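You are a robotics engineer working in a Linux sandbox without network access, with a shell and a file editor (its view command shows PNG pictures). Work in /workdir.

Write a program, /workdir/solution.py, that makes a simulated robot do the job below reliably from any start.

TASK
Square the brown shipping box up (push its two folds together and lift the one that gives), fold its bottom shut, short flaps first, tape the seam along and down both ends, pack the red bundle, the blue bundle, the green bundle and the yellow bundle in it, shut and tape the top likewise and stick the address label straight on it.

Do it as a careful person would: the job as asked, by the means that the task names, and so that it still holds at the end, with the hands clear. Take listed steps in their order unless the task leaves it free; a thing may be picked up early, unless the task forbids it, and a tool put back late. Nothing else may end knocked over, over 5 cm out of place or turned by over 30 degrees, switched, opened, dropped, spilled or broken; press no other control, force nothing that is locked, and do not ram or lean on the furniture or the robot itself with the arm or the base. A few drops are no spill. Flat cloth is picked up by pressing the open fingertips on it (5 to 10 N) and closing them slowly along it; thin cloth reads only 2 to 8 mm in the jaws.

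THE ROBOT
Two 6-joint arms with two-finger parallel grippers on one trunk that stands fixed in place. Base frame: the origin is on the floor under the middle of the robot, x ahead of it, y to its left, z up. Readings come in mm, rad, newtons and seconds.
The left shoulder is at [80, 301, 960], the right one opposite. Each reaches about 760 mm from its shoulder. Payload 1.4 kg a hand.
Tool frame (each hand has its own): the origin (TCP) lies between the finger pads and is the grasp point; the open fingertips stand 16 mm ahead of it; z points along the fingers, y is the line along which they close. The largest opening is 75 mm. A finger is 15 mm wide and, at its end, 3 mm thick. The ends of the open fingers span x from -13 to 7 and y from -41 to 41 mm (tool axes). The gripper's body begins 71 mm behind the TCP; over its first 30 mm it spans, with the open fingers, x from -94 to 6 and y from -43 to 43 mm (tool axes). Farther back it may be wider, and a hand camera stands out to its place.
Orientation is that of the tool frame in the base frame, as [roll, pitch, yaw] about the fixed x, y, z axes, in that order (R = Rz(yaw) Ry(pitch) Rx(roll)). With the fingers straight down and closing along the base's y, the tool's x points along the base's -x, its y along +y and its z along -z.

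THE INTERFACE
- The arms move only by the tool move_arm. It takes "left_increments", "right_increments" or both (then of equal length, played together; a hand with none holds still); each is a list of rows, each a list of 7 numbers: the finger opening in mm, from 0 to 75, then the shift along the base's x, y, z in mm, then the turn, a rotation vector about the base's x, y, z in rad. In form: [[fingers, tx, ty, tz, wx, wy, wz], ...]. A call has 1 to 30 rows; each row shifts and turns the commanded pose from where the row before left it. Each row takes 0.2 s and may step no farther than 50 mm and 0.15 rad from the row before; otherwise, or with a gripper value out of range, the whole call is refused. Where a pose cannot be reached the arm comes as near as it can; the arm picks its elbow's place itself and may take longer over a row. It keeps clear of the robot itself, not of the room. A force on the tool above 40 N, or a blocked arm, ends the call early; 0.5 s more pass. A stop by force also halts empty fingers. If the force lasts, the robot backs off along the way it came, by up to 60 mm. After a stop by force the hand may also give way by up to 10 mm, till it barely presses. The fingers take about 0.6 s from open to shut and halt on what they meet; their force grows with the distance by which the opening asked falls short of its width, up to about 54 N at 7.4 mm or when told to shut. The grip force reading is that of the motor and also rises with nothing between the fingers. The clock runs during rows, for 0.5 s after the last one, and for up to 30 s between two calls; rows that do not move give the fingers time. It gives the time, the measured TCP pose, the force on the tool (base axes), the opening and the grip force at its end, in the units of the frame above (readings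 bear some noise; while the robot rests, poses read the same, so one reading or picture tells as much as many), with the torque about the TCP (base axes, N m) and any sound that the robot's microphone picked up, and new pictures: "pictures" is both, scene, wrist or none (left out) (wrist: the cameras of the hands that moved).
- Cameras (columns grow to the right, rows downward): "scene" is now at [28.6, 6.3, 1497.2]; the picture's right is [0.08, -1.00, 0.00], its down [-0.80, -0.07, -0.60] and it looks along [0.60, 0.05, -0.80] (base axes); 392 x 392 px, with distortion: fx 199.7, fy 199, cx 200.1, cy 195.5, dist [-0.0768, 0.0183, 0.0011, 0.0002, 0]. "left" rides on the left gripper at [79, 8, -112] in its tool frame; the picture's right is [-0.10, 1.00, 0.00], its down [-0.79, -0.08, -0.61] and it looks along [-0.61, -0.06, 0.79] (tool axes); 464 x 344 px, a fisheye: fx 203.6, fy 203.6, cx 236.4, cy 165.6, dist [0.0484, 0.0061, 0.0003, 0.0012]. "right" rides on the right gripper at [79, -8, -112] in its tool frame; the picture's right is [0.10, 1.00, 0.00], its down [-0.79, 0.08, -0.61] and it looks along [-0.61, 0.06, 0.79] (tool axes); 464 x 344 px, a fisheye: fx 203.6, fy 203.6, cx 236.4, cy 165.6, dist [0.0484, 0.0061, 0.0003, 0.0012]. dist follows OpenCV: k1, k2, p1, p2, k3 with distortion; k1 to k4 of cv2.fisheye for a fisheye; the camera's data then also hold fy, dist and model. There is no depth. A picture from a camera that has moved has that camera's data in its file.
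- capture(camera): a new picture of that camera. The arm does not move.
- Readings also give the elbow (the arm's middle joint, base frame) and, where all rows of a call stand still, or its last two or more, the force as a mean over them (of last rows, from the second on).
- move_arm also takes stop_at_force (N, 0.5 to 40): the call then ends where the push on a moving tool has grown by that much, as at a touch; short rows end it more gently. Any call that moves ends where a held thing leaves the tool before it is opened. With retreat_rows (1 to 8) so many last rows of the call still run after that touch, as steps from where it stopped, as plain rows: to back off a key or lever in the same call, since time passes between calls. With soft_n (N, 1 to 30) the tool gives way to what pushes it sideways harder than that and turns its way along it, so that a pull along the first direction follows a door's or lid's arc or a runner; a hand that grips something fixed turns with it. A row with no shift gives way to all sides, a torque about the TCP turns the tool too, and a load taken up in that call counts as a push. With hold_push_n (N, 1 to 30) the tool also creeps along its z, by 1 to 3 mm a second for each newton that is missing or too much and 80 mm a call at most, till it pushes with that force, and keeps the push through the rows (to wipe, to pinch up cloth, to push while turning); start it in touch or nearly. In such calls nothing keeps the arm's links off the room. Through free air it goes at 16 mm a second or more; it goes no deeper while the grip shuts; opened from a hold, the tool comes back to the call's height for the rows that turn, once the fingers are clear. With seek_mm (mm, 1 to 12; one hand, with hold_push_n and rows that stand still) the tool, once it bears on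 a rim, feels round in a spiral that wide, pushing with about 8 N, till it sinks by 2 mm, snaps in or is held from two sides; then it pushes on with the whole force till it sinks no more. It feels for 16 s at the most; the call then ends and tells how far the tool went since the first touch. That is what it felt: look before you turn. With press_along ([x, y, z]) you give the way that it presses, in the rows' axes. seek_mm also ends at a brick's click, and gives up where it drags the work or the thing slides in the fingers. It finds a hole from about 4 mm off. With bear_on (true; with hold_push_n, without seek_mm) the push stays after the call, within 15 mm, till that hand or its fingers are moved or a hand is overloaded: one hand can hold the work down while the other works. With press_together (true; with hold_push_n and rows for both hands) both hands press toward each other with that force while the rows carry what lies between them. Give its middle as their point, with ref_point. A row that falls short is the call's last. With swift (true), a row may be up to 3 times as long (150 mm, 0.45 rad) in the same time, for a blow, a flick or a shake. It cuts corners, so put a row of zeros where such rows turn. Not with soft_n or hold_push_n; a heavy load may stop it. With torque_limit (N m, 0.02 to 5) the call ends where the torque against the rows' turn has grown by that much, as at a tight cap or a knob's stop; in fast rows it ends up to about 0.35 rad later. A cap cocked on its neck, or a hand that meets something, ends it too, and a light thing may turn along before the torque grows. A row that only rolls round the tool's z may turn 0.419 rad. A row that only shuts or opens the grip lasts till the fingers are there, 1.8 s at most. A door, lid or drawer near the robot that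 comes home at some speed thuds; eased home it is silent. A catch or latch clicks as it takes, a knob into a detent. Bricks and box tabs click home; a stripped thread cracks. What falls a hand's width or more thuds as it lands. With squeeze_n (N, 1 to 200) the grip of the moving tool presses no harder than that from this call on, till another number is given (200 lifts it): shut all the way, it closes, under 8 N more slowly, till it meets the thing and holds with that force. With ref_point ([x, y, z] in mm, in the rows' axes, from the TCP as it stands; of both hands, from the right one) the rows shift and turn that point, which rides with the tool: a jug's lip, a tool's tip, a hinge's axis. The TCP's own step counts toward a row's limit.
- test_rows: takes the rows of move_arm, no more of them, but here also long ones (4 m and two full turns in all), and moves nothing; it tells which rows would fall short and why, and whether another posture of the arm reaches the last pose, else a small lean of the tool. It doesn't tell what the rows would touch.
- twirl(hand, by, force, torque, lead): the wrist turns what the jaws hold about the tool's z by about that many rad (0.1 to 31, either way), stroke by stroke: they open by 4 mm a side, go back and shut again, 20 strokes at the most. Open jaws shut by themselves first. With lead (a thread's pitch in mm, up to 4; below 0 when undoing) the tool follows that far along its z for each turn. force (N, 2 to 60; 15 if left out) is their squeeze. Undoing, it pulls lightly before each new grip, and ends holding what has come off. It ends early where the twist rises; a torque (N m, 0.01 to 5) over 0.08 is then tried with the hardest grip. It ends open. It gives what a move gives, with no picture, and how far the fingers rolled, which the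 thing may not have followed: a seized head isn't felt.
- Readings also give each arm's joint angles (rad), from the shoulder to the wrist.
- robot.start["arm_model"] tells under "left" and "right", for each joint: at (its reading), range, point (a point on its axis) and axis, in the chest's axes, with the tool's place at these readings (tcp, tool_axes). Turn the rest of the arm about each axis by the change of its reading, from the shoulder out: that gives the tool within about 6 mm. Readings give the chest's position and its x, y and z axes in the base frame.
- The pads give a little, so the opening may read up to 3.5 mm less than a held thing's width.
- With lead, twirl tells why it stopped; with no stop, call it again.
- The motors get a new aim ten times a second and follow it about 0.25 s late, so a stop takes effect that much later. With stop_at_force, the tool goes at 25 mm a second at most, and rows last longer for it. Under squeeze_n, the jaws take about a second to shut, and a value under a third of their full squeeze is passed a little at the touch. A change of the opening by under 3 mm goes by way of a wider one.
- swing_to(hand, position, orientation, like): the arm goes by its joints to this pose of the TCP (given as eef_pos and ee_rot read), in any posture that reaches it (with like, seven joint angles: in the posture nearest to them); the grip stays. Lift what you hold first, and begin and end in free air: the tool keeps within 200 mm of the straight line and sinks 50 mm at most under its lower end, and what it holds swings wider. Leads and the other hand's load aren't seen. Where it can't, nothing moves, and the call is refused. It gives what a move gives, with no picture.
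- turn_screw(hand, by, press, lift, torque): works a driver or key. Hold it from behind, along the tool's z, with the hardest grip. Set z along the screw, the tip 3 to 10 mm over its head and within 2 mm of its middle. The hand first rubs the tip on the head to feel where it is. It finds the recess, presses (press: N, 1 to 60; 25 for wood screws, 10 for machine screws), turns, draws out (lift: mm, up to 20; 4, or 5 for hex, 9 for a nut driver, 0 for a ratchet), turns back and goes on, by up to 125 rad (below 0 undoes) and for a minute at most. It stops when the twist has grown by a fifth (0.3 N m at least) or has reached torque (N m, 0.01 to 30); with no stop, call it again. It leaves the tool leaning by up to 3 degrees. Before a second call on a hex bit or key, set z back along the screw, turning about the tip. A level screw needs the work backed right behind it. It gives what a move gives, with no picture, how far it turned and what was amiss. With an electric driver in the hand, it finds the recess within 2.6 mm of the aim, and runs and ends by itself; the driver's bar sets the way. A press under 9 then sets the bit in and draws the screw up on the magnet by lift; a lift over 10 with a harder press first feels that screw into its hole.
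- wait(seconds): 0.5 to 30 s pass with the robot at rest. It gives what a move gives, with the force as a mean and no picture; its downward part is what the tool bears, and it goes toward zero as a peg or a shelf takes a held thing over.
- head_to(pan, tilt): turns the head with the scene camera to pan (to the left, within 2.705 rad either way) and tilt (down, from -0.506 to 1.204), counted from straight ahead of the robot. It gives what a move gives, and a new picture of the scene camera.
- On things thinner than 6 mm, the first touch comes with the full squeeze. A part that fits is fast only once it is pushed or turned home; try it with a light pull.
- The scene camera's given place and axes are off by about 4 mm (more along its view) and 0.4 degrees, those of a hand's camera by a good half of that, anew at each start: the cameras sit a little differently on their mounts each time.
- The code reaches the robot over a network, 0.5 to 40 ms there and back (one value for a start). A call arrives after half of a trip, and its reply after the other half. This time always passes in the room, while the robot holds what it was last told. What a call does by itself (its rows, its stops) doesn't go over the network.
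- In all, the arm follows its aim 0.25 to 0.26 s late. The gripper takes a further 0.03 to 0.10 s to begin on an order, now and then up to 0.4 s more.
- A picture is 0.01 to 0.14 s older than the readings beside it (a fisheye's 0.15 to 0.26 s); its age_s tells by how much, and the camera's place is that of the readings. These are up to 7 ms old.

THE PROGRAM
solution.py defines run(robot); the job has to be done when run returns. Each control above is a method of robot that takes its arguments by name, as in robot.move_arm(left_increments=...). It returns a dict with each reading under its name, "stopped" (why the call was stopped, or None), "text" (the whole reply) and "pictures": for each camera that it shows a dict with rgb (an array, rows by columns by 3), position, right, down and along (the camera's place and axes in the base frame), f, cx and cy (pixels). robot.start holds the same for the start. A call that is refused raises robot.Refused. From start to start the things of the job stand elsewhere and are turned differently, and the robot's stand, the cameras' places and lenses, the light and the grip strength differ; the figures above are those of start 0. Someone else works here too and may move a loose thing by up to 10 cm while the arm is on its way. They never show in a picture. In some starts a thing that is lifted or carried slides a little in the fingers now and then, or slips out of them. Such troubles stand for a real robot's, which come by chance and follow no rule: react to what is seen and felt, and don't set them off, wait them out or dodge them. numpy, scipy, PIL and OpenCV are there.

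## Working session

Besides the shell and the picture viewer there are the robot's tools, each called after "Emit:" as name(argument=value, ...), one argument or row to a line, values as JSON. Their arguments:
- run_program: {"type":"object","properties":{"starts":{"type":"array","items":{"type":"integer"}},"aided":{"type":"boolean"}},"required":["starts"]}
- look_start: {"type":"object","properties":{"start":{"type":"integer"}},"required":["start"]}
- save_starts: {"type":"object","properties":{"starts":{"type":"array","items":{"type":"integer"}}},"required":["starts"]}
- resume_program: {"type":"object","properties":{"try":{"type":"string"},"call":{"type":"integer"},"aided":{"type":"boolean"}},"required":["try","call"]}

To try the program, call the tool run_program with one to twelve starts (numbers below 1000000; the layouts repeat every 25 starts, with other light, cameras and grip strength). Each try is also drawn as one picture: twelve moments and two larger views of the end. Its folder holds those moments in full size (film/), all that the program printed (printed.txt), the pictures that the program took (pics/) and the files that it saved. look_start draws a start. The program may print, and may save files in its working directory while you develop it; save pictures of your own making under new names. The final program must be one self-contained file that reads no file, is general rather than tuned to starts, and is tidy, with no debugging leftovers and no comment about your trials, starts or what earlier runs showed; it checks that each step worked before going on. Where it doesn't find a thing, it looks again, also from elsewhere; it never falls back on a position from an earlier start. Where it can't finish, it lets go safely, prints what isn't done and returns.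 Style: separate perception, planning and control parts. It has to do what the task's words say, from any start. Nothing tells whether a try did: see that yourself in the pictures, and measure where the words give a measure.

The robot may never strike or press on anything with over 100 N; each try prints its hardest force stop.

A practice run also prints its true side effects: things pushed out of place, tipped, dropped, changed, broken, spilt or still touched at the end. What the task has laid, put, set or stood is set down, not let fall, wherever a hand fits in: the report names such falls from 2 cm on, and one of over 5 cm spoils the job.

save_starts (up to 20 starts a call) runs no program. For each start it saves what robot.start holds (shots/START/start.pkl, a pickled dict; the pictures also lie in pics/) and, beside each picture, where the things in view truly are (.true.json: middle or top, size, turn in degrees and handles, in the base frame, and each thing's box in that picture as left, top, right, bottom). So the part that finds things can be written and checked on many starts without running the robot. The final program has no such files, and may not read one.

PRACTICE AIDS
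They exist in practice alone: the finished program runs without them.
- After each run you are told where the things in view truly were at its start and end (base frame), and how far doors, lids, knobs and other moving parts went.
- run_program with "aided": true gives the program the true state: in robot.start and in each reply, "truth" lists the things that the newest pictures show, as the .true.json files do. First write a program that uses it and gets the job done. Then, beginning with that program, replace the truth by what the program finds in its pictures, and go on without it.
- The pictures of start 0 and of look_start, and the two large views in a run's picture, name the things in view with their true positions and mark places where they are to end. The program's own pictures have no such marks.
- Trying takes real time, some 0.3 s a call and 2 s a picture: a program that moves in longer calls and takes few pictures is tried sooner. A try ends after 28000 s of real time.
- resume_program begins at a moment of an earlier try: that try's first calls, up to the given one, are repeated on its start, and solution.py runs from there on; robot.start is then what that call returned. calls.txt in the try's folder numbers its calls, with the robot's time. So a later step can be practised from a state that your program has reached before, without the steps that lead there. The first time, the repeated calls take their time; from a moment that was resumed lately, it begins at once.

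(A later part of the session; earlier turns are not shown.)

```bash
cd /workdir && cat src/c0_view.py src/c1_match.py src/c3_eyes.py
```

```text
# ============================================================================
# Perception: pictures and colours
# ============================================================================
COLOURS = {"brown": (33, 0.03, 0.27), "orange": (30, 0.25, 0.5), "red": (3, 0.05, 0.55), "yellow": (53, 0.05, 0.45),
           "green": (122, 0.03, 0.3), "blue": (-143, 0.03, 0.4)}    # hue; saturation from none to all of it


def ramp(value, none, full):
    return np.clip((value - none) / (full - none), 0, 1)


def lookup(image, pixels):
    return cv2.remap(image, pixels.astype(np.float32), None, cv2.INTER_LINEAR)


def chroma(rgb):
    """Hue and saturation, as a complex number."""
    r, g, b = np.moveaxis(rgb, -1, 0)
    return (2 * r - g - b + 1.732j * (g - b)) / (r + g + b + 12)


def likeness(rgb, colour, level=1.0):
    """How much (0 to 1) each pixel shows of a colour. Level is the brightness of the surroundings."""
    tint = chroma(rgb)
    if colour in COLOURS:
        hue, none, full = COLOURS[colour]
        tint = tint * np.exp(-1j * rad(hue))
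        share = ramp(tint.real, none, full) * ramp(np.abs(tint.imag) - 0.15 * tint.real, 0.08, 0.03)
    else:
        limits = (1.05, 1.4) if colour == "white" else (0.95, 0.65)
        share = ramp(rgb.mean(-1) / level, *limits) * ramp(np.abs(tint), 0.3, 0.15)
    return share.astype(np.float32)


class View:
    """One picture with its lens and its camera's pose."""

    def __init__(self, picture, camera="scene"):
        self.camera, self.q = camera, None
        self.rgb = np.asarray(picture["rgb"], np.uint8)
        U, _, Vt = np.linalg.svd(np.column_stack([picture[k] for k in ("right", "down", "along")]))
        self.pose = self.nominal = pose(picture["position"], U @ Vt)
        self.focal = vec(picture["f"], picture.get("fy", picture["f"]))
        self.centre = vec(picture["cx"], picture["cy"])
        self.fisheye = picture.get("model") == "fisheye"
        self.dist = np.r_[picture.get("dist", []), np.zeros(5)][:5]
        self.clear = np.zeros(self.rgb.shape[:2], np.uint8)     # where the robot doesn't hide the room
        cv2.circle(self.clear, tuple(self.centre.astype(int)), 228 if self.fisheye else 1000, 1, -1)

    def _bend(self, xy):
        k1, k2, p1, p2, k3 = self.dist
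        x, y = xy[..., 0], xy[..., 1]
        r2 = np.minimum(x * x + y * y, 4.0)
        g = 1 + r2 * (k1 + r2 * (k2 + r2 * k3))
        return np.stack([x * g + 2 * p1 * x * y + p2 * (r2 + 2 * x * x),
                         y * g + p1 * (r2 + 2 * y * y) + 2 * p2 * x * y], -1)

    def _fish(self, a):
        k, a2 = self.dist, a * a
        return a * (1 + a2 * (k[0] + a2 * (k[1] + a2 * (k[2] + a2 * k[3]))))

    def project(self, points, camera=None):
        c = apply(inv(self.pose if camera is None else camera), points)
        if self.fisheye:
            r = np.maximum(np.hypot(c[..., 0], c[..., 1]), 1e-9)
            xy = c[..., :2] * (self._fish(np.arctan2(r, c[..., 2])) / r)[..., None]
        else:
            xy = self._bend(c[..., :2] / np.maximum(c[..., 2:], 1.0))
        return xy * self.focal + self.centre

    def sample(self, points, image=None):
        """The picture's values at a grid of points in space."""
        return lookup(self.rgb if image is None else image, self.project(points))

    def hide(self, middles, radii, margin=9.0):
        """Blank out what balls in space cover."""
        local = apply(inv(self.pose), middles)
        far = np.linalg.norm(local, axis=1)
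        seen = (far > radii + 50) & (local[:, 2] > 0.3 * far)
        sizes = (radii + margin) * self.focal[0] / (far if self.fisheye else np.maximum(local[:, 2], 1) * 0.85)
        for pixel, size in zip(self.project(middles[seen]).round().astype(int), sizes[seen]):
            cv2.circle(self.clear, tuple(pixel), int(size), 0, -1)
        self.clear = cv2.morphologyEx(self.clear, cv2.MORPH_OPEN, np.ones((7, 7)))

    @cached_property
    def balanced(self):
        """The picture without its colour cast."""
        rgb = self.rgb.astype(np.float32)
        pixels = rgb[(rgb.max(-1) < 245) & (rgb.min(-1) > 55)][::7]
        tint = chroma(pixels)
        grey = np.abs(tint) <= np.percentile(np.abs(tint), 30)
        for _ in range(4):
            grey = np.abs(tint - tint[grey].mean()) <= max(0.06, np.percentile(np.abs(tint - tint[grey].mean()), 10))
        cast = pixels[grey].mean(0) * np.float32([0.98, 1.0, 1.025])
        return rgb * (cast.mean() / cast)


class Patch:
    """A view redrawn on the x-y plane of a frame."""

    def __init__(self, view, frame, half_size, pitch, hidden_by=()):
        self.frame, self.pitch = frame, pitch
        self.corner, self.eye = -np.array(half_size, float), apply(inv(frame), view.pose[:3, 3])
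        x, y = np.meshgrid(*(np.arange(-h, h, pitch) for h in half_size))
        pixels = view.project(apply(frame, np.dstack([x, y, 0 * x])))
        self.rgb, self.clear = lookup(view.balanced, pixels), lookup(view.clear, pixels)
        for block in hidden_by:
            self.paint(self.clear, block.corners(), 0)
        self.level = np.median(self.rgb[self.clear > 0].mean(-1)) + 1 if self.clear.any() else 1.0

    def paint(self, canvas, corners, value):
        """Draw the outline of a convex body, as far as it lies ahead of the camera."""
        rays = apply(inv(self.frame), corners) - self.eye
        depth = -rays[:, 2:] - 25
        if depth.min() < 0:
            ahead = depth[:, 0] > 0
            a, b, da, db = rays[ahead, None], rays[~ahead], depth[ahead, None], depth[~ahead]
            rays = np.vstack([rays[ahead], *(a + (b - a) * da / (da - db))])
        if len(rays):
            pixels = (self.eye[:2] - rays[:, :2] * self.eye[2] / rays[:, 2:] - self.corner) / self.pitch
            cv2.fillConvexPoly(canvas, cv2.convexHull(np.round(pixels * 16).astype(np.int32)), value, shift=4)

    def evidence(self, colour):
        """For (over 0) or against this colour; 0 where the view is hidden. White in shadow looks like the table."""
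        against, favour = (-0.15, 0.4) if colour == "white" else (-1, 1)
        return (against + (favour - against) * likeness(self.rgb, colour, self.level)) * self.clear


# ============================================================================
# Perception: finding things by their coloured outlines
# ============================================================================
def climb(merit, start, steps, rounds=5):
    """Pattern search for the values with the highest merit."""
    best = np.array(start, float)
    top = merit(best)
    moves = np.diag(np.array(steps, float))
    moves = [*moves, *(a + s * b for i, a in enumerate(moves) for b in moves[:i] for s in (1, -1))]
    for scale in 0.5 ** np.arange(rounds):
        for _ in range(12):
            before = top
            for move, sign in product(moves, (1, -1)):
                trial = best + sign * scale * move
                value = merit(trial)
                if value > top:
                    best, top = trial, value
            if top == before:
                break
    return best


class Overlay:
    """Lays coloured parts over a patch and tells how well they fit."""

    def __init__(self, patch, parts):
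        self.patch = patch
        self.colours = sorted({p.colour for p in parts if p.colour})
        self.evidence = [patch.evidence(c) for c in self.colours]

    def masks(self, parts, place):
        canvas = np.zeros_like(self.patch.clear)
        for part in parts:
            if part.colour:
                self.patch.paint(canvas, apply(place, part.corners()), 1 + self.colours.index(part.colour))
        return [canvas == 1 + k for k in range(len(self.colours))]

    def merit(self, parts, place):
        return sum(e[m].sum() for e, m in zip(self.evidence, self.masks(parts, place)))

    def tally(self, parts, place):
        """Pixel counts: of the thing, of it in view, of the right colour there, and of that colour just around it."""
        masks = self.masks(parts, place)
        whole = np.any(masks, axis=0)
        size = 2 * int(0.07 * math.sqrt(whole.sum())) + 3
        around = (cv2.dilate(whole.astype(np.uint8), np.ones((size, size))) > 0) & ~whole
        return (whole.sum(), self.patch.clear[whole].sum(), sum((e[m] > 0).sum() for e, m in zip(self.evidence, masks)),
                sum((e[around] > 0).sum() for e, c in zip(self.evidence, self.colours) if c != "dark"))


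class Sighting:
    """A thing fitted into views, starting from a guess. Shape gives its parts for any further unknowns."""

    def __init__(self, views, shape, guess, hidden_by=(), unknowns=(), steps=()):
        parts = shape(*unknowns)
        corners = np.vstack([p.corners() for p in parts if p.colour])
        middle, radius = (corners.max(0) + corners.min(0)) / 2, np.linalg.norm(np.ptp(corners, axis=0)) / 2
        centre, half = apply(guess, middle), 1.25 * radius + 40
        overlays = [Overlay(Patch(v, pose(centre, aim(v.pose[:3, 3] - centre, EX + 0.01 * EY)), (half, half), half / 110,
                                  hidden_by), parts) for v in views]
        start, steps = vec(0, 0, 0, *unknowns), vec(8, 8, deg(8 / radius), *steps)

        def guessed(v):
            return shape(*v[3:]), guess @ pose(middle + (v[0], v[1], 0), rz(v[2])) @ pose(-middle)

        def merit(v):
            thing = guessed(v)
            return sum(o.merit(*thing) for o in overlays) - 3 * np.abs((v - start) / steps).sum()

        best = climb(merit, start, steps)
        parts, self.place = guessed(best)
        self.unknowns = best[3:]
        whole, clear, inside, spilt = np.array([o.tally(parts, self.place) for o in overlays], float).T
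        self.shown = (clear / np.maximum(whole, 1)).max()
        self.worth = ramp(self.shown, 0.05, 0.35) * inside.sum() / max((clear + spilt).sum(), 1)     # 1 is perfect


def likely_places(view, parts, guess, half_size, turns, hidden_by=(), count=4):
    """The places, within half_size of a guess, at which the parts best cover their colours."""
    frame = pose(guess[:3, 3])
    overlay = Overlay(Patch(view, frame, half_size, 4.0, hidden_by), parts)
    found = []
    for turn in turns:
        place = nudged(guess, 0, 0, turn)
        masks = overlay.masks(parts, place)
        x, y, w, h = cv2.boundingRect(np.any(masks, axis=0).astype(np.uint8))
        merit = sum(cv2.matchTemplate(e, m[y:y + h, x:x + w].astype(np.float32), cv2.TM_CCORR) / max(m.sum(), 1)
                    for e, m in zip(overlay.evidence, masks))
        _, top, _, (u, v) = cv2.minMaxLoc(merit)
        found.append((top, nudged(place, 4.0 * (u - x), 4.0 * (v - y), 0)))
    places = []
    for _, place in sorted(found, key=lambda f: -f[0]):
        if not any(near(place, better, 70, 0.4) for better in places):
            places.append(place)
    return places[:count]


def along(segments, count):
    """Points spread over segments, and the segments' directions there."""
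    segments = np.asarray(segments, float)
    s = np.linspace(0.04, 0.96, count)[:, None]
    points = segments[:, :1] * (1 - s) + segments[:, 1:] * s
    return points.reshape(-1, 3), np.repeat([unit(b - a) for a, b in segments], count, axis=0)


def edge_pixels(view, points, directions, camera=None):
    """Where edge points show, and the picture's direction toward the edge's left (seen from above or the front)."""
    pixels = view.project(points, camera)
    tangent = view.project(points + directions, camera) - pixels
    return pixels, tangent[..., ::-1] * (1, -1) / (np.linalg.norm(tangent, axis=-1, keepdims=True) + 1e-9)


def contrast(view, points, directions, blur):
    """By what share the picture is brighter on the left of each edge point than on its right."""
    shade = cv2.GaussianBlur(np.log(view.balanced.mean(-1) + 20), (0, 0), blur)
    pixels, left = edge_pixels(view, points, directions)
    a, b = pixels + 1.3 * blur * left, pixels - 1.3 * blur * left
    return (lookup(shade, a) - lookup(shade, b)) * lookup(view.clear, a) * lookup(view.clear, b)


LEAFLET_EDGES = along([LEAFLET.corners()[list(ends)] for ends in ((2, 0), (0, 1), (1, 3), (3, 2))], 16)


def find_leaflet(view):
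    """The foot of the instruction card that leans behind the box."""
    points, directions = LEAFLET_EDGES
    feet = lattice(np.arange(540, 920, 5), np.arange(-300, 350, 5), [TABLE])
    turns = range(-20, 21, 2)
    merit = np.array([np.clip(contrast(view, points @ rz(t).T + feet[:, None], directions @ rz(t).T, 1.0), -0.15, 0.15)
                      .mean(1) for t in turns])
    turn, foot = np.unravel_index(merit.argmax(), merit.shape)
    return pose(feet[foot], rz(turns[turn]))


def find_table(view):
    """The middle of the table's front edge: the farthest long line across, and between its two side edges."""
    def strength(segments, places):
        points, directions = along(segments, 50)
        rows = np.array([apply(T, points) for T in places]), np.array([directions @ T[:3, :3].T for T in places])
        return np.minimum(np.abs(contrast(view, *rows, 0.7)), 0.1).mean(1) / 0.1

    places = [pose((x, 0, TABLE), rz(turn)) for x in range(160, 420, 3) for turn in np.arange(-14, 14.1, 0.5)]
    front = strength([((0, -520, 0), (0, 520, 0))], places)
    farthest = max(T[0, 3] for T, s in zip(places, front) if s > 0.75 * front.max())
    edge = max(zip(places, front), key=lambda f: f[1] * (f[0][0, 3] > farthest - 7))[0]
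    places = [edge @ pose(EY * y) for y in range(-220, 221, 4)]
    return places[strength([((20, y, 0), (700, y, 0)) for y in (-650, 650)], places).argmax()]


# ============================================================================
# Perception: keeping the scene up to date
# ============================================================================
class Eyes:
    """Finds the things in views and notes them in the scene."""
    # where on the table a thing is sought: height of its frame, middle and half size of the region, turns
    REGIONS = {"box": ((260, 0, 0), (400, 520), range(-45, 46, 5)),
               "gun": ((300, -300, 29), (380, 420), range(0, 360, 10)),
               "feeder": ((250, -370, 75), (300, 270), range(-60, 61, 10)),
               **{colour: ((300, 230, 17), (340, 460), range(0, 360, 15)) for colour in BUNDLES}}
    SURE = {"box": 0.7, "gun": 0.45, "feeder": 0.72, **{colour: 0.42 for colour in BUNDLES}}

    def __init__(self, scene):
        self.scene, self.lit_card = scene, None

    def survey(self, view):
        """Find the furniture, in a view that the arms keep out of."""
        self.scene.places.update(table=find_table(view), leaflet=find_leaflet(view))

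    def find(self, name, views):
        """Fit a thing where it is thought to be, else search for it. Gives the sighting, if there is one."""
        scene = self.scene
        parts, others = scene.parts(name), scene.blocks(name, "table")
        middle, half, turns = self.REGIONS[name]
        around, expected = scene.places["table"] @ pose(middle), None
        if scene.knows(name):
            expected = Sighting(views, lambda: parts, scene.frame(name), others)
            if name == "box":
                around, half = scene.frame(name), (380, 380)

        def credible(sighting):
            hidden = expected and expected.shown < 0.6
            strayed = expected and gap(sighting.place, scene.frame(name))[0] > 130
            return sighting.shown > 0.5 and scene.on_table(sighting.place) and not (strayed and hidden)

        sightings = [expected] if expected else []
        confirmed = expected and expected.worth > self.SURE[name] + 0.12 and (
            name == "box" or expected.shown > 0.6 and gap(expected.place, scene.frame(name))[0] < 25)
        if not confirmed:
            guesses = [place for view in views for place in likely_places(view, parts, around, half, turns, others)]
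            sightings += filter(credible, (Sighting(views, lambda: parts, guess, others) for guess in guesses))
        best = max(sightings, key=lambda s: s.worth * (0.5 + 0.5 * s.shown) + 0.08 * (s is expected), default=None)
        stayed = name in BUNDLES and best is expected is not None and near(best.place, scene.frame(name), 12, 0.2)
        if not best or best.worth < (0.26 if stayed else self.SURE[name]):      # a hand's shadow greys a bundle
            return None
        if name == "feeder":        # its own shadow skews its outline, but not the label's
            best.place[:3, :3] = Sighting(views, lambda: [LABEL], best.place).place[:3, :3]
        scene.put(name, best.place)
        return best

    def brightness(self, view, box):
        """Of the box's top, against the table's."""
        height = max(part.corners()[:, 2].max() for part in box.parts)
        top = apply(box.foot, lattice(range(-60, 61, 10), range(-60, 61, 10), [height]))
        table = apply(self.scene.places["table"], lattice(range(30, 400, 20), range(-600, 600, 20), [0]))
        return np.divide(*(np.median(view.sample(points[None]).mean(-1)) for points in (top, table)))

    def turned(self, view, after, before):
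        """Whether the box was turned. Its outlines are alike, but an open end looks dark, and a shut one taped."""
        def fit(box):
            sighting = Sighting([view], lambda: box.parts, box.foot, self.scene.blocks("box", "table"))
            box = box.changed(foot=sighting.place)
            lit = ramp(self.brightness(view, box) / self.lit_card, 0.98, 1.14)
            if box.upright and box.upper == box.SHUT:
                return sighting.worth + 0.2 * ramp(self.tape(view, box).mean(), 0.3, 0.8), box
            return sighting.worth + 0.06 * (1 - lit if box.upright else lit), box

        worths, boxes = zip(*map(fit, (after, before)))
        best = int(worths[1] > worths[0] + 0.03)
        self.scene.box = boxes[best]
        return not best

    @staticmethod
    def grasp(arm, views):
        """The tool's pose in the frame of what it holds, which may have slid between the pads."""
        pads = pose(R=rx(90))
        parts = [part.at(inv(pads)) for part in arm.held]
        sighting = Sighting(views, lambda: parts, arm.pose @ pads)
        return arm.grasp @ pads @ inv(sighting.place) @ arm.pose if sighting.worth > 0.4 else arm.grasp

    def packed(self, name, view, guess=None):
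        """Whether a bundle's band shows in the box. If so, the bundle's place there is noted."""
        foot, layer = self.scene.box.foot, len(self.scene.packed) // 2
        patch = Patch(view, foot @ pose(EZ * (42 + 34 * layer)), (115, 80), 2.0)
        band = np.argwhere(cv2.erode(np.uint8(patch.evidence(name) > 0), np.ones((3, 3))))[:, ::-1]
        if len(band) * patch.pitch ** 2 < 350:
            return False
        if guess is None:
            guess = patch.frame @ pose((*(patch.corner + patch.pitch * np.median(band, axis=0)), -17))
        self.scene.packed[name] = inv(foot) @ Sighting([view], lambda: PARTS[name], guess).place
        return True

    @staticmethod
    def tape(view, box):
        """Where tape shows over the seam: at points from the lid's far end on, and last on the near wall."""
        seam = np.vstack([lattice(np.arange(110, -111, -10), [0], [0]), lattice([-box.LENGTH / 2], [0], (-14, -24, -34))])
        points = apply(box.foot @ box.lid, seam[:, None] + np.outer((-6, 6, -65, -50, 50, 65), EY))
        red, green, _ = np.moveaxis(view.sample(points, view.balanced), -1, 0) + 1
        redder = (red / green)[:, :2].min(1) / np.median((red / green)[:, 2:], axis=1)
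        return np.r_[redder[:-3] > 1.12, redder[-3:].mean() > 1.035]        # seen at a slant, it looks pale

    def label_taken(self, views):
        """Whether the feeder's top shows dark where the label lay."""
        points = apply(self.scene.frame("feeder"), lattice(range(-10, 51, 10), range(-25, 26, 10), [0]))[None]
        return sum(np.sum(np.sign(view.sample(points).mean(-1) - 0.85 * np.median(view.rgb[view.clear > 0]))
                          * view.sample(points, view.clear)) for view in views) <= 0

    @staticmethod
    def label(views, guess):
        """The label's frame, if it shows near the guess."""
        sighting = Sighting(views, lambda: [LABEL], guess)
        return sighting.place if sighting.worth > 0.5 else None

    def shear(self, views, guesses):
        """Fit the box with the angle between its walls left open, from the best of some guessed boxes."""
        def fit(box):
            return Sighting(views, lambda a: box.changed(shear=a).parts, box.foot, others, [box.shear], [4])

        others = self.scene.blocks("box", "table")
        best = max(map(fit, guesses), key=lambda s: s.worth)
        self.scene.box = guesses[0].changed(foot=best.place, shear=best.unknowns[0])
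        return self.scene.box.shear
```

```bash
cd /workdir && cat src/d_planning.py src/e0_handling.py
```

```text
# ============================================================================
# Planning: reach, clearance and routes
# ============================================================================
class Trouble(Exception):
    """A step can't be done or didn't work."""


class NoRoom(Trouble):
    """No plan was found; nothing has moved."""


class Spoilt(Trouble):
    """Trying again won't mend it."""


ROOMY = 25.0                        # more clearance than this is of no further use, mm
MM_PER_RAD = 160.0                  # makes a joint's slack comparable to a clearance


def clearance(points, radii, blocks):
    """The least distance between balls (last axis) and blocks."""
    least = np.full(points.shape[:-2], 3 * ROOMY)
    low, high = points.reshape(-1, 3).min(0) - 100, points.reshape(-1, 3).max(0) + 100
    for block in blocks:
        corners = block.corners()
        if (corners.max(0) > low).all() and (corners.min(0) < high).all():
            least = np.minimum(least, (block.distance(points) - radii).min(-1))
    return least


def arm_clearance(arm, track, blocks, width=None, held=None):
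    """How far the arm stays from the blocks, the robot's body and itself, at each posture of the track."""
    points, radii = arm.outline(track, width, held)
    hand = points[:, len(LIMB_RADII):]
    upper_arm = np.array([cdist(h, p[:6]).min() for h, p in zip(hand, points)]) - LIMB_RADII[0]
    return np.minimum(upper_arm, clearance(points[:, 3:], radii[3:], blocks + BODY))


def arms_apart(arm, track, other, other_track, *hands):
    (a, ra), (b, rb) = arm.outline(track, *hands), other.outline(other_track, *hands)
    b = np.broadcast_to(b, (len(a),) + b.shape[1:])
    return np.array([(cdist(p, q) - ra[:, None] - rb).min() for p, q in zip(a, b)]) - 10


class Sweep:
    """Tool poses that an arm has to reach without touching the blocks."""

    def __init__(self, arm, poses, width, blocks=(), held=(), allow=0.0, gain=1.0):
        self.arm, self.width, self.blocks, self.held = arm, width, list(blocks), held
        self.allow, self.gain = allow, gain     # for blocks that have to be approached closely
        self.track = arm.solve(np.array(poses), rough=True)

    def reach(self):
        return MM_PER_RAD * self.arm.chain.slack(self.track).min()

    def room(self):
        track = self.track - self.arm.sag(self.track)
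        return self.gain * (self.allow + arm_clearance(self.arm, track, self.blocks, self.width, self.held).min())


class Meeting:
    """Like a sweep, but against the other arm at the start of its own."""

    def __init__(self, sweep, other):
        self.reach = sweep.reach
        self.room = lambda: 12 + arms_apart(sweep.arm, sweep.track, other.arm, other.track[:1], other.width, ()).min()


def best_few(options, count, least=3.0):
    """Of options (plan, cost, sweeps), those with the most reach and room to spare for their cost: (merit, plan)."""
    reached = [(min(ROOMY, *(s.reach() for s in sweeps)), cost, plan, sweeps) for plan, cost, sweeps in options]
    best, bar = [], -np.inf
    for spare, cost, plan, sweeps in sorted(reached, key=lambda r: r[1] - r[0]):
        for sweep in sweeps:
            if spare >= least and spare - cost > bar:
                spare = min(spare, sweep.room())
        if spare >= least and spare - cost > bar:
            best = sorted(best + [(spare - cost, plan)], key=lambda b: -b[0])[:count]
            bar = best[-1][0] if len(best) == count else bar
    return best


def choose(options, what):
    for _, plan in best_few(options, 1):
        return plan
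    raise NoRoom(f"there is no room or reach to {what}")


def joint_track(arm, postures):
    """Straight through postures in joint space, in steps that fit a row."""
    track = [postures[0]]
    for a, b in zip(postures, postures[1:]):
        way = arm.pose_at(np.linspace(a, b, 9))
        far, turn = 8 * np.max([gap(A, B) for A, B in zip(way, way[1:])], axis=0)
        track += list(np.linspace(a, b, 1 + math.ceil(max(1, far / 44, turn / 0.13, *np.abs(b - a) / 0.16)))[1:])
    return np.array(track)


def detours(arm, start, end):
    """Lists of via postures, the shortest first."""
    A, B = arm.pose_at(start), arm.pose_at(end)
    yield []
    for back, up in ((40, 0), (0, 50), (50, 50), (90, 20), (30, 110), (80, 130), (30, 200)):
        a, b = (arm.nearest(shifted(T, EZ * up - back * T[:3, 2])) for T in (A, B))
        yield from ([a], [b], [a, b])
    random = np.random.default_rng(0)
    for spread in np.linspace(0.15, 0.9, 250):
        a, b = (arm.nearest(shifted(T, (EZ * random.random() - T[:3, 2] * random.random()) * 90
                                    + random.normal(size=3) * (30, 30, 0))) for T in (A, B))
        s = random.uniform(0.2, 0.8)
        middle = (1 - s) * a + s * b + spread * (random.normal(size=6) * 0.7 + (0, -0.5, -0.2, 0, 0, 0))
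        yield [a, arm.chain.within(middle, 0.1), b]


def easing(arm, track, room):
    """By how much a track beats the clearance that it should gain on leaving its ends."""
    way = np.r_[0, np.cumsum(np.linalg.norm(np.diff(arm.pose_at(track)[:, :3, 3], axis=0), axis=1))]
    wanted = np.minimum(ROOMY, np.minimum(min(room[0], 15) + 0.12 * way, min(room[-1], 15) + 0.12 * (way[-1] - way)))
    return (room - wanted).min() + 3


def route(arm, start, end, blocks, other=None, other_posture=None):
    """A joint track that keeps clear of the blocks and the other arm, or None."""
    for vias in detours(arm, start, end):
        track = joint_track(arm, [start, *vias, end])
        for probe in (track, resampled(track, 3 * len(track))):
            if easing(arm, probe, arm_clearance(arm, probe, blocks)) < 0:
                break
        else:
            if other is None or easing(arm, track, arms_apart(arm, track, other, other_posture[None])) >= 0:
                return track
    return None


def resampled(track, count):
    s = np.linspace(0, len(track) - 1, count)
    return np.column_stack([np.interp(s, np.arange(len(track)), joint) for joint in track.T])


def routes(arms, ends, blocks):
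    """Stages ({arm: track}) that take the arms to their end postures: together if they can, else in turn."""
    left, right = (ends.get(arm, arm.aimed)[None] for arm in arms)
    if arms_apart(arms[0], left, arms[1], right)[0] < 0:
        raise NoRoom("the arms would meet")
    if len(ends) == 2:
        tracks = {arm: route(arm, arm.aimed, end, blocks) for arm, end in ends.items()}
        if all(t is not None for t in tracks.values()):
            count = max(len(t) for t in tracks.values())
            (a, ta), (b, tb) = ((arm, resampled(t, count)) for arm, t in tracks.items())
            apart = arms_apart(a, ta, b, tb)
            if apart.min() >= min(ROOMY, apart[0] - 3, apart[-1] - 3):
                return [{a: ta, b: tb}]
    for first, second in (arms, arms[::-1]):
        stages = []
        for arm, other, posture in ((first, second, second.aimed), (second, first, ends.get(first, first.aimed))):
            if arm in ends:
                stages.append({arm: route(arm, arm.aimed, ends[arm], blocks, other, posture)})
                if stages[-1][arm] is None:
                    break
        else:
            return stages
    raise NoRoom("there is no free way for the " + " and the ".join(a.name for a in ends) + " arm")


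# ============================================================================
# Planning: moving things about on the table
# ============================================================================
class Touch:
    """A hand on a thing: its pose in the thing's frame, its opening, and its way off in the thing's axes."""

    def __init__(self, arm, local, width, away=None):
        self.arm, self.local, self.width = arm, local, width
        self.away = 45 * EZ - 30 * local[:3, 2] if away is None else vec(*away)

    def at(self, frame, off=0.0):
        return frame @ shifted(self.local, off * self.away)

    def way_in(self, frame):
        return [self.at(frame, off) for off in (1, 0.6, 0.3, 0)]


class Plan:
    """The hands on a thing, and the frames through which they take it."""

    def __init__(self, touches, way=(), result=None):
        self.touches, self.way, self.result = list(touches), list(way), result
        self.arms = [t.arm for t in self.touches]


def footprint(parts, margin=0.0):
    return np.vstack([type(p)(p.place, 2 * p.half + (0, 2 * margin, 0)).filling(30) for p in parts if p.half[2]])


class TablePlanner:
    """Chooses grasps, and places for the flat box, the bundles and the tape gun."""
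    FIXED = ("leaflet", "feeder")
    TAPING_GRASP = pose((40, 0, -6), ry(-10) @ rz(180) @ DOWN)      # the only way round that reaches the box's ends

    def __init__(self, left, right, scene):
        self.left, self.right, self.scene = left, right, scene

    @property
    def station(self):
        """Where the box is worked on."""
        return vec(np.clip(self.scene.places["table"][0, 3] + 120, 435, 470), 25, TABLE)

    @staticmethod
    def parked(arm):
        """Out of the scene camera's view."""
        return pose((200, 560 * arm.side, 1000), rz(50 * arm.side) @ DOWN)

    def vantage_points(self):
        """Tool poses from which both hand cameras see the flat box and the instruction card, in varied postures."""
        target = self.scene.box.foot[:3, 3] + (90, 0, 20)

        def looking(arm, x, y, z, roll):
            eye = vec(x, y * arm.side, z)
            return placed(eye, aim(target - eye, -EZ) @ rz(roll * arm.side) @ ry(18), (79, 0, -112))

        cameras = [(450, 400, 930, 0), (450, 280, 1000, 45), (250, 250, 1000, 90),
                   (250, 100, 1000, -90), (250, -50, 1000, 0), (250, 250, 1000, -90)]
        return [{self.left: looking(self.left, *cameras[a]), self.right: looking(self.right, *cameras[b])}
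                for a, b in ((2, 5), (1, 3), (0, 4), (4, 0), (3, 1), (5, 2))]

    def lookouts(self, name):
        """A hand, and poses from which its camera sees what the box may hide from the head."""
        arm = self.left if name in BUNDLES else self.right
        return arm, [pose((x, y * arm.side, 960), rz(turn * arm.side) @ ry(-pitch) @ DOWN)
                     for x, y, turn, pitch in ((440, 320, -30, 10), (260, 400, 0, -10))]

    def way_out(self, arm):
        """A short straight way to more room."""
        T, things = arm.goal, self.scene.blocks()
        if Sweep(arm, [T], arm.grip, things, None).room() > 2 * ROOMY:
            return T
        ways = [60 * unit(up * EZ - back * T[:3, 2] + aside * arm.side * EY)
                for up, back, aside in ((1, 0, 0), (1, 1, 0), (0, 1, 0), (1, 0, 2), (1, 1, 1))]
        options = [(shifted(T, way), 0, [Sweep(arm, [shifted(T, way / 2), shifted(T, way)], arm.grip, things, None)])
                   for way in ways]
        return best_few(options, 1, -np.inf)[0][1]

    def sweeps(self, arm, poses, width, *without, held=()):
        """The poses against the things, and against the table, which the hand may come closer to."""
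        return [Sweep(arm, poses, width, self.scene.only("table"), allow=1.0, gain=4.0),
                Sweep(arm, poses, width, self.scene.blocks("table", *without), held)]

    def room_at(self, points, places, blocks):
        """For each place of a thing, how far its points stay from the blocks, and its middle from the table's rim."""
        points = apply(np.array(places), points)
        top = self.scene.only("table")[0]
        inside = -top.excess(apply(inv(top.place), points.mean(1)))[:, :2].max(1)
        return np.minimum(inside - 48, clearance(points, 0, blocks))

    def in_the_way(self, name, zone):
        return clearance(apply(self.scene.frame(name), footprint(PARTS[name])), 0, zone) < 0

    def neighbours(self, name):
        """The box and the bundles that lie close to a bundle, the nearest first."""
        points = apply(self.scene.frame(name), footprint(PARTS[name]))
        gaps = {other: min(block.distance(points).min() for block in self.scene.only(other))
                for other in ("box", *BUNDLES) if other != name and other not in self.scene.packed and self.scene.knows(other)}
        return [other for other in sorted(gaps, key=gaps.get) if gaps[other] < 150]

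    def grasps(self, name, pitches=(0, 15, 30, 42, 50), offsets=(0, -25, -45), place=None):
        """The best ways to take a bundle or the gun where it lies, or from a given place: (merit, touch)."""
        def option(arm, local, width, cost):
            touch = Touch(arm, local, width)
            return touch, cost, self.sweeps(arm, touch.way_in(self.scene.frame(name) if place is None else place), width, name)

        if name == "gun":
            options = [option(self.right, pose((u, 0, -4), ry(-pitch) @ DOWN), width, 0.05 * (pitch - u - width))
                       for pitch, u, width in product(pitches, (30, 10), (55, 42))]
        else:
            options = [option(self.left, pose(R=rz(turn)) @ placed((u, 0, -8), ry(-pitch) @ DOWN, NAIL), width,
                              -0.1 * u - 0.5 * (width - 72))
                       for turn, pitch, u, width in product((0, 180), pitches, offsets, (72, 60))]
        return best_few(options, 8 if place is None else 1)

    def taping_grasp(self):
        return Touch(self.right, self.TAPING_GRASP, 55, (-8, 0, 58))

    def take_gun(self):
        touch = self.taping_grasp()
        sweeps = self.sweeps(self.right, touch.way_in(self.scene.frame("gun")), touch.width, "gun")
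        return choose([(Plan([touch]), 0, sweeps)], "take the tape gun")

    def free_places(self, name, zone, for_use=False, without=()):
        """Places outside the zone, each with a cost that is low if the thing can be taken there for its use."""
        arm, height = (self.right, 29) if name == "gun" else (self.left, 17)
        radii, turns = ((range(230, 561, 25), (-112, -98, -85, -72, -35, 0, 35, 72, 85, 98, 112)) if name == "gun" else
                        (range(290, 511, 27), (-30, 0, 30, 150, 180, 210)))
        places = np.array([pose((*arm.chain.base[:2], TABLE + height), rz(way)) @ pose(EX * radius, rz(turn))
                           for radius in radii for way in np.arange(-70, 70, 1500 / radius) for turn in turns])
        things, points = self.scene.blocks(name, "table", *without), footprint(PARTS[name])
        places = places[self.room_at(points[::9], places, things + zone) > -20]
        room = np.minimum(self.room_at(points, places, things) - 8, self.room_at(points, places, zone))
        if name == "gun":
            ways = places[:, None] @ np.array(self.taping_grasp().way_in(pose()))
            spare = MM_PER_RAD * arm.chain.slack(arm.solve(ways, rough=True)).min(1)
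            spare = np.minimum(spare, arm_clearance(arm, arm.solve(ways[:, -1]), things, 55, ()))
        else:
            spare = clearance(apply(places, footprint(PARTS[name], 18)), 0, things)
        costs = 12 * ramp(spare, 22, 8) + 20 * (spare < 8) + 6 * ramp(room, 20, 6)
        return [(place, cost) for place, cost, free in zip(places, costs, room > 6) if free and not (for_use and cost > 20)]

    def setting_down(self, name, touch, place):
        return [Sweep(touch.arm, touch.way_in(place), min(touch.width, 62), self.scene.blocks("table", name))]

    def move(self, name, places, grasps=None):
        """Take a thing to one of the places (with their costs)."""
        now = grasps[0][1].arm.goal if grasps else self.scene.frame(name)
        places = sorted(((place, cost + 0.01 * gap(now, place)[0]) for place, cost in places), key=lambda p: p[1])
        return choose(((Plan([touch], [place]), cost - merit, self.setting_down(name, touch, place))
                       for merit, touch in grasps or self.grasps(name) for place, cost in places[:250]),
                      f"move the {NAMES[name]}")

    def rake(self, name, zone):
        """Press on a bundle that can't be grasped where it lies, and draw it nearer and into line with the arm."""
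        arm, now = self.left, self.scene.frame(name)
        things, out = self.scene.blocks(name, "table"), bearing(now[:3, 3] - arm.chain.base)
        ways, options = [], []
        for heading, far, turn in product((*range(-90, 91, 15), 120, 150, 180, 210, 240), (40, 80, 120, 170), range(-50, 51, 25)):
            way = between(now, nudged(now, *(rz(out + heading) @ EX * -far)[:2], turn), 5)
            room = self.room_at(footprint(PARTS[name]), way, things)
            if room[1:].min() > min(room[0] - 1, 8):
                reach = way[-1][:3, 3] - arm.chain.base
                askew = abs(wrap(bearing(way[-1][:3, 0]) - bearing(reach), 180))
                beside = self.room_at(footprint(PARTS[name], 18), way[-1:], things + zone)[0]
                awkward = max(0, math.hypot(*reach[:2]) + 2 * askew - 570, 320 - math.hypot(*reach[:2]))
                ways.append((0.15 * awkward + 12 * ramp(beside, 15, -15) + 0.02 * far, way))
        for cost, way in sorted(ways, key=lambda w: w[0])[:50]:
            merit = max([-10, *(merit for merit, _ in self.grasps(name, (10, 30, 48), (0, -45), way[-1]))])
            for pitch, u in product((12, 30, 38, 45, 50), (-48, -25, 0, 25, 48)):
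                touch = Touch(arm, placed((u, 0, 17), now[:3, :3].T @ rz(out) @ ry(-pitch) @ DOWN, NAIL), 24)
                poses = [touch.at(now, 1), *(touch.at(frame) for frame in way)]
                odd = abs(u) / 12 + np.interp(pitch, (12, GRIPPING, 45, 50), (4, 0, 5, 30))
                options.append((Plan([touch], way[1:]), cost + odd - merit, self.sweeps(arm, poses, touch.width, name)))
        return choose(options, f"draw the {NAMES[name]} nearer")
```

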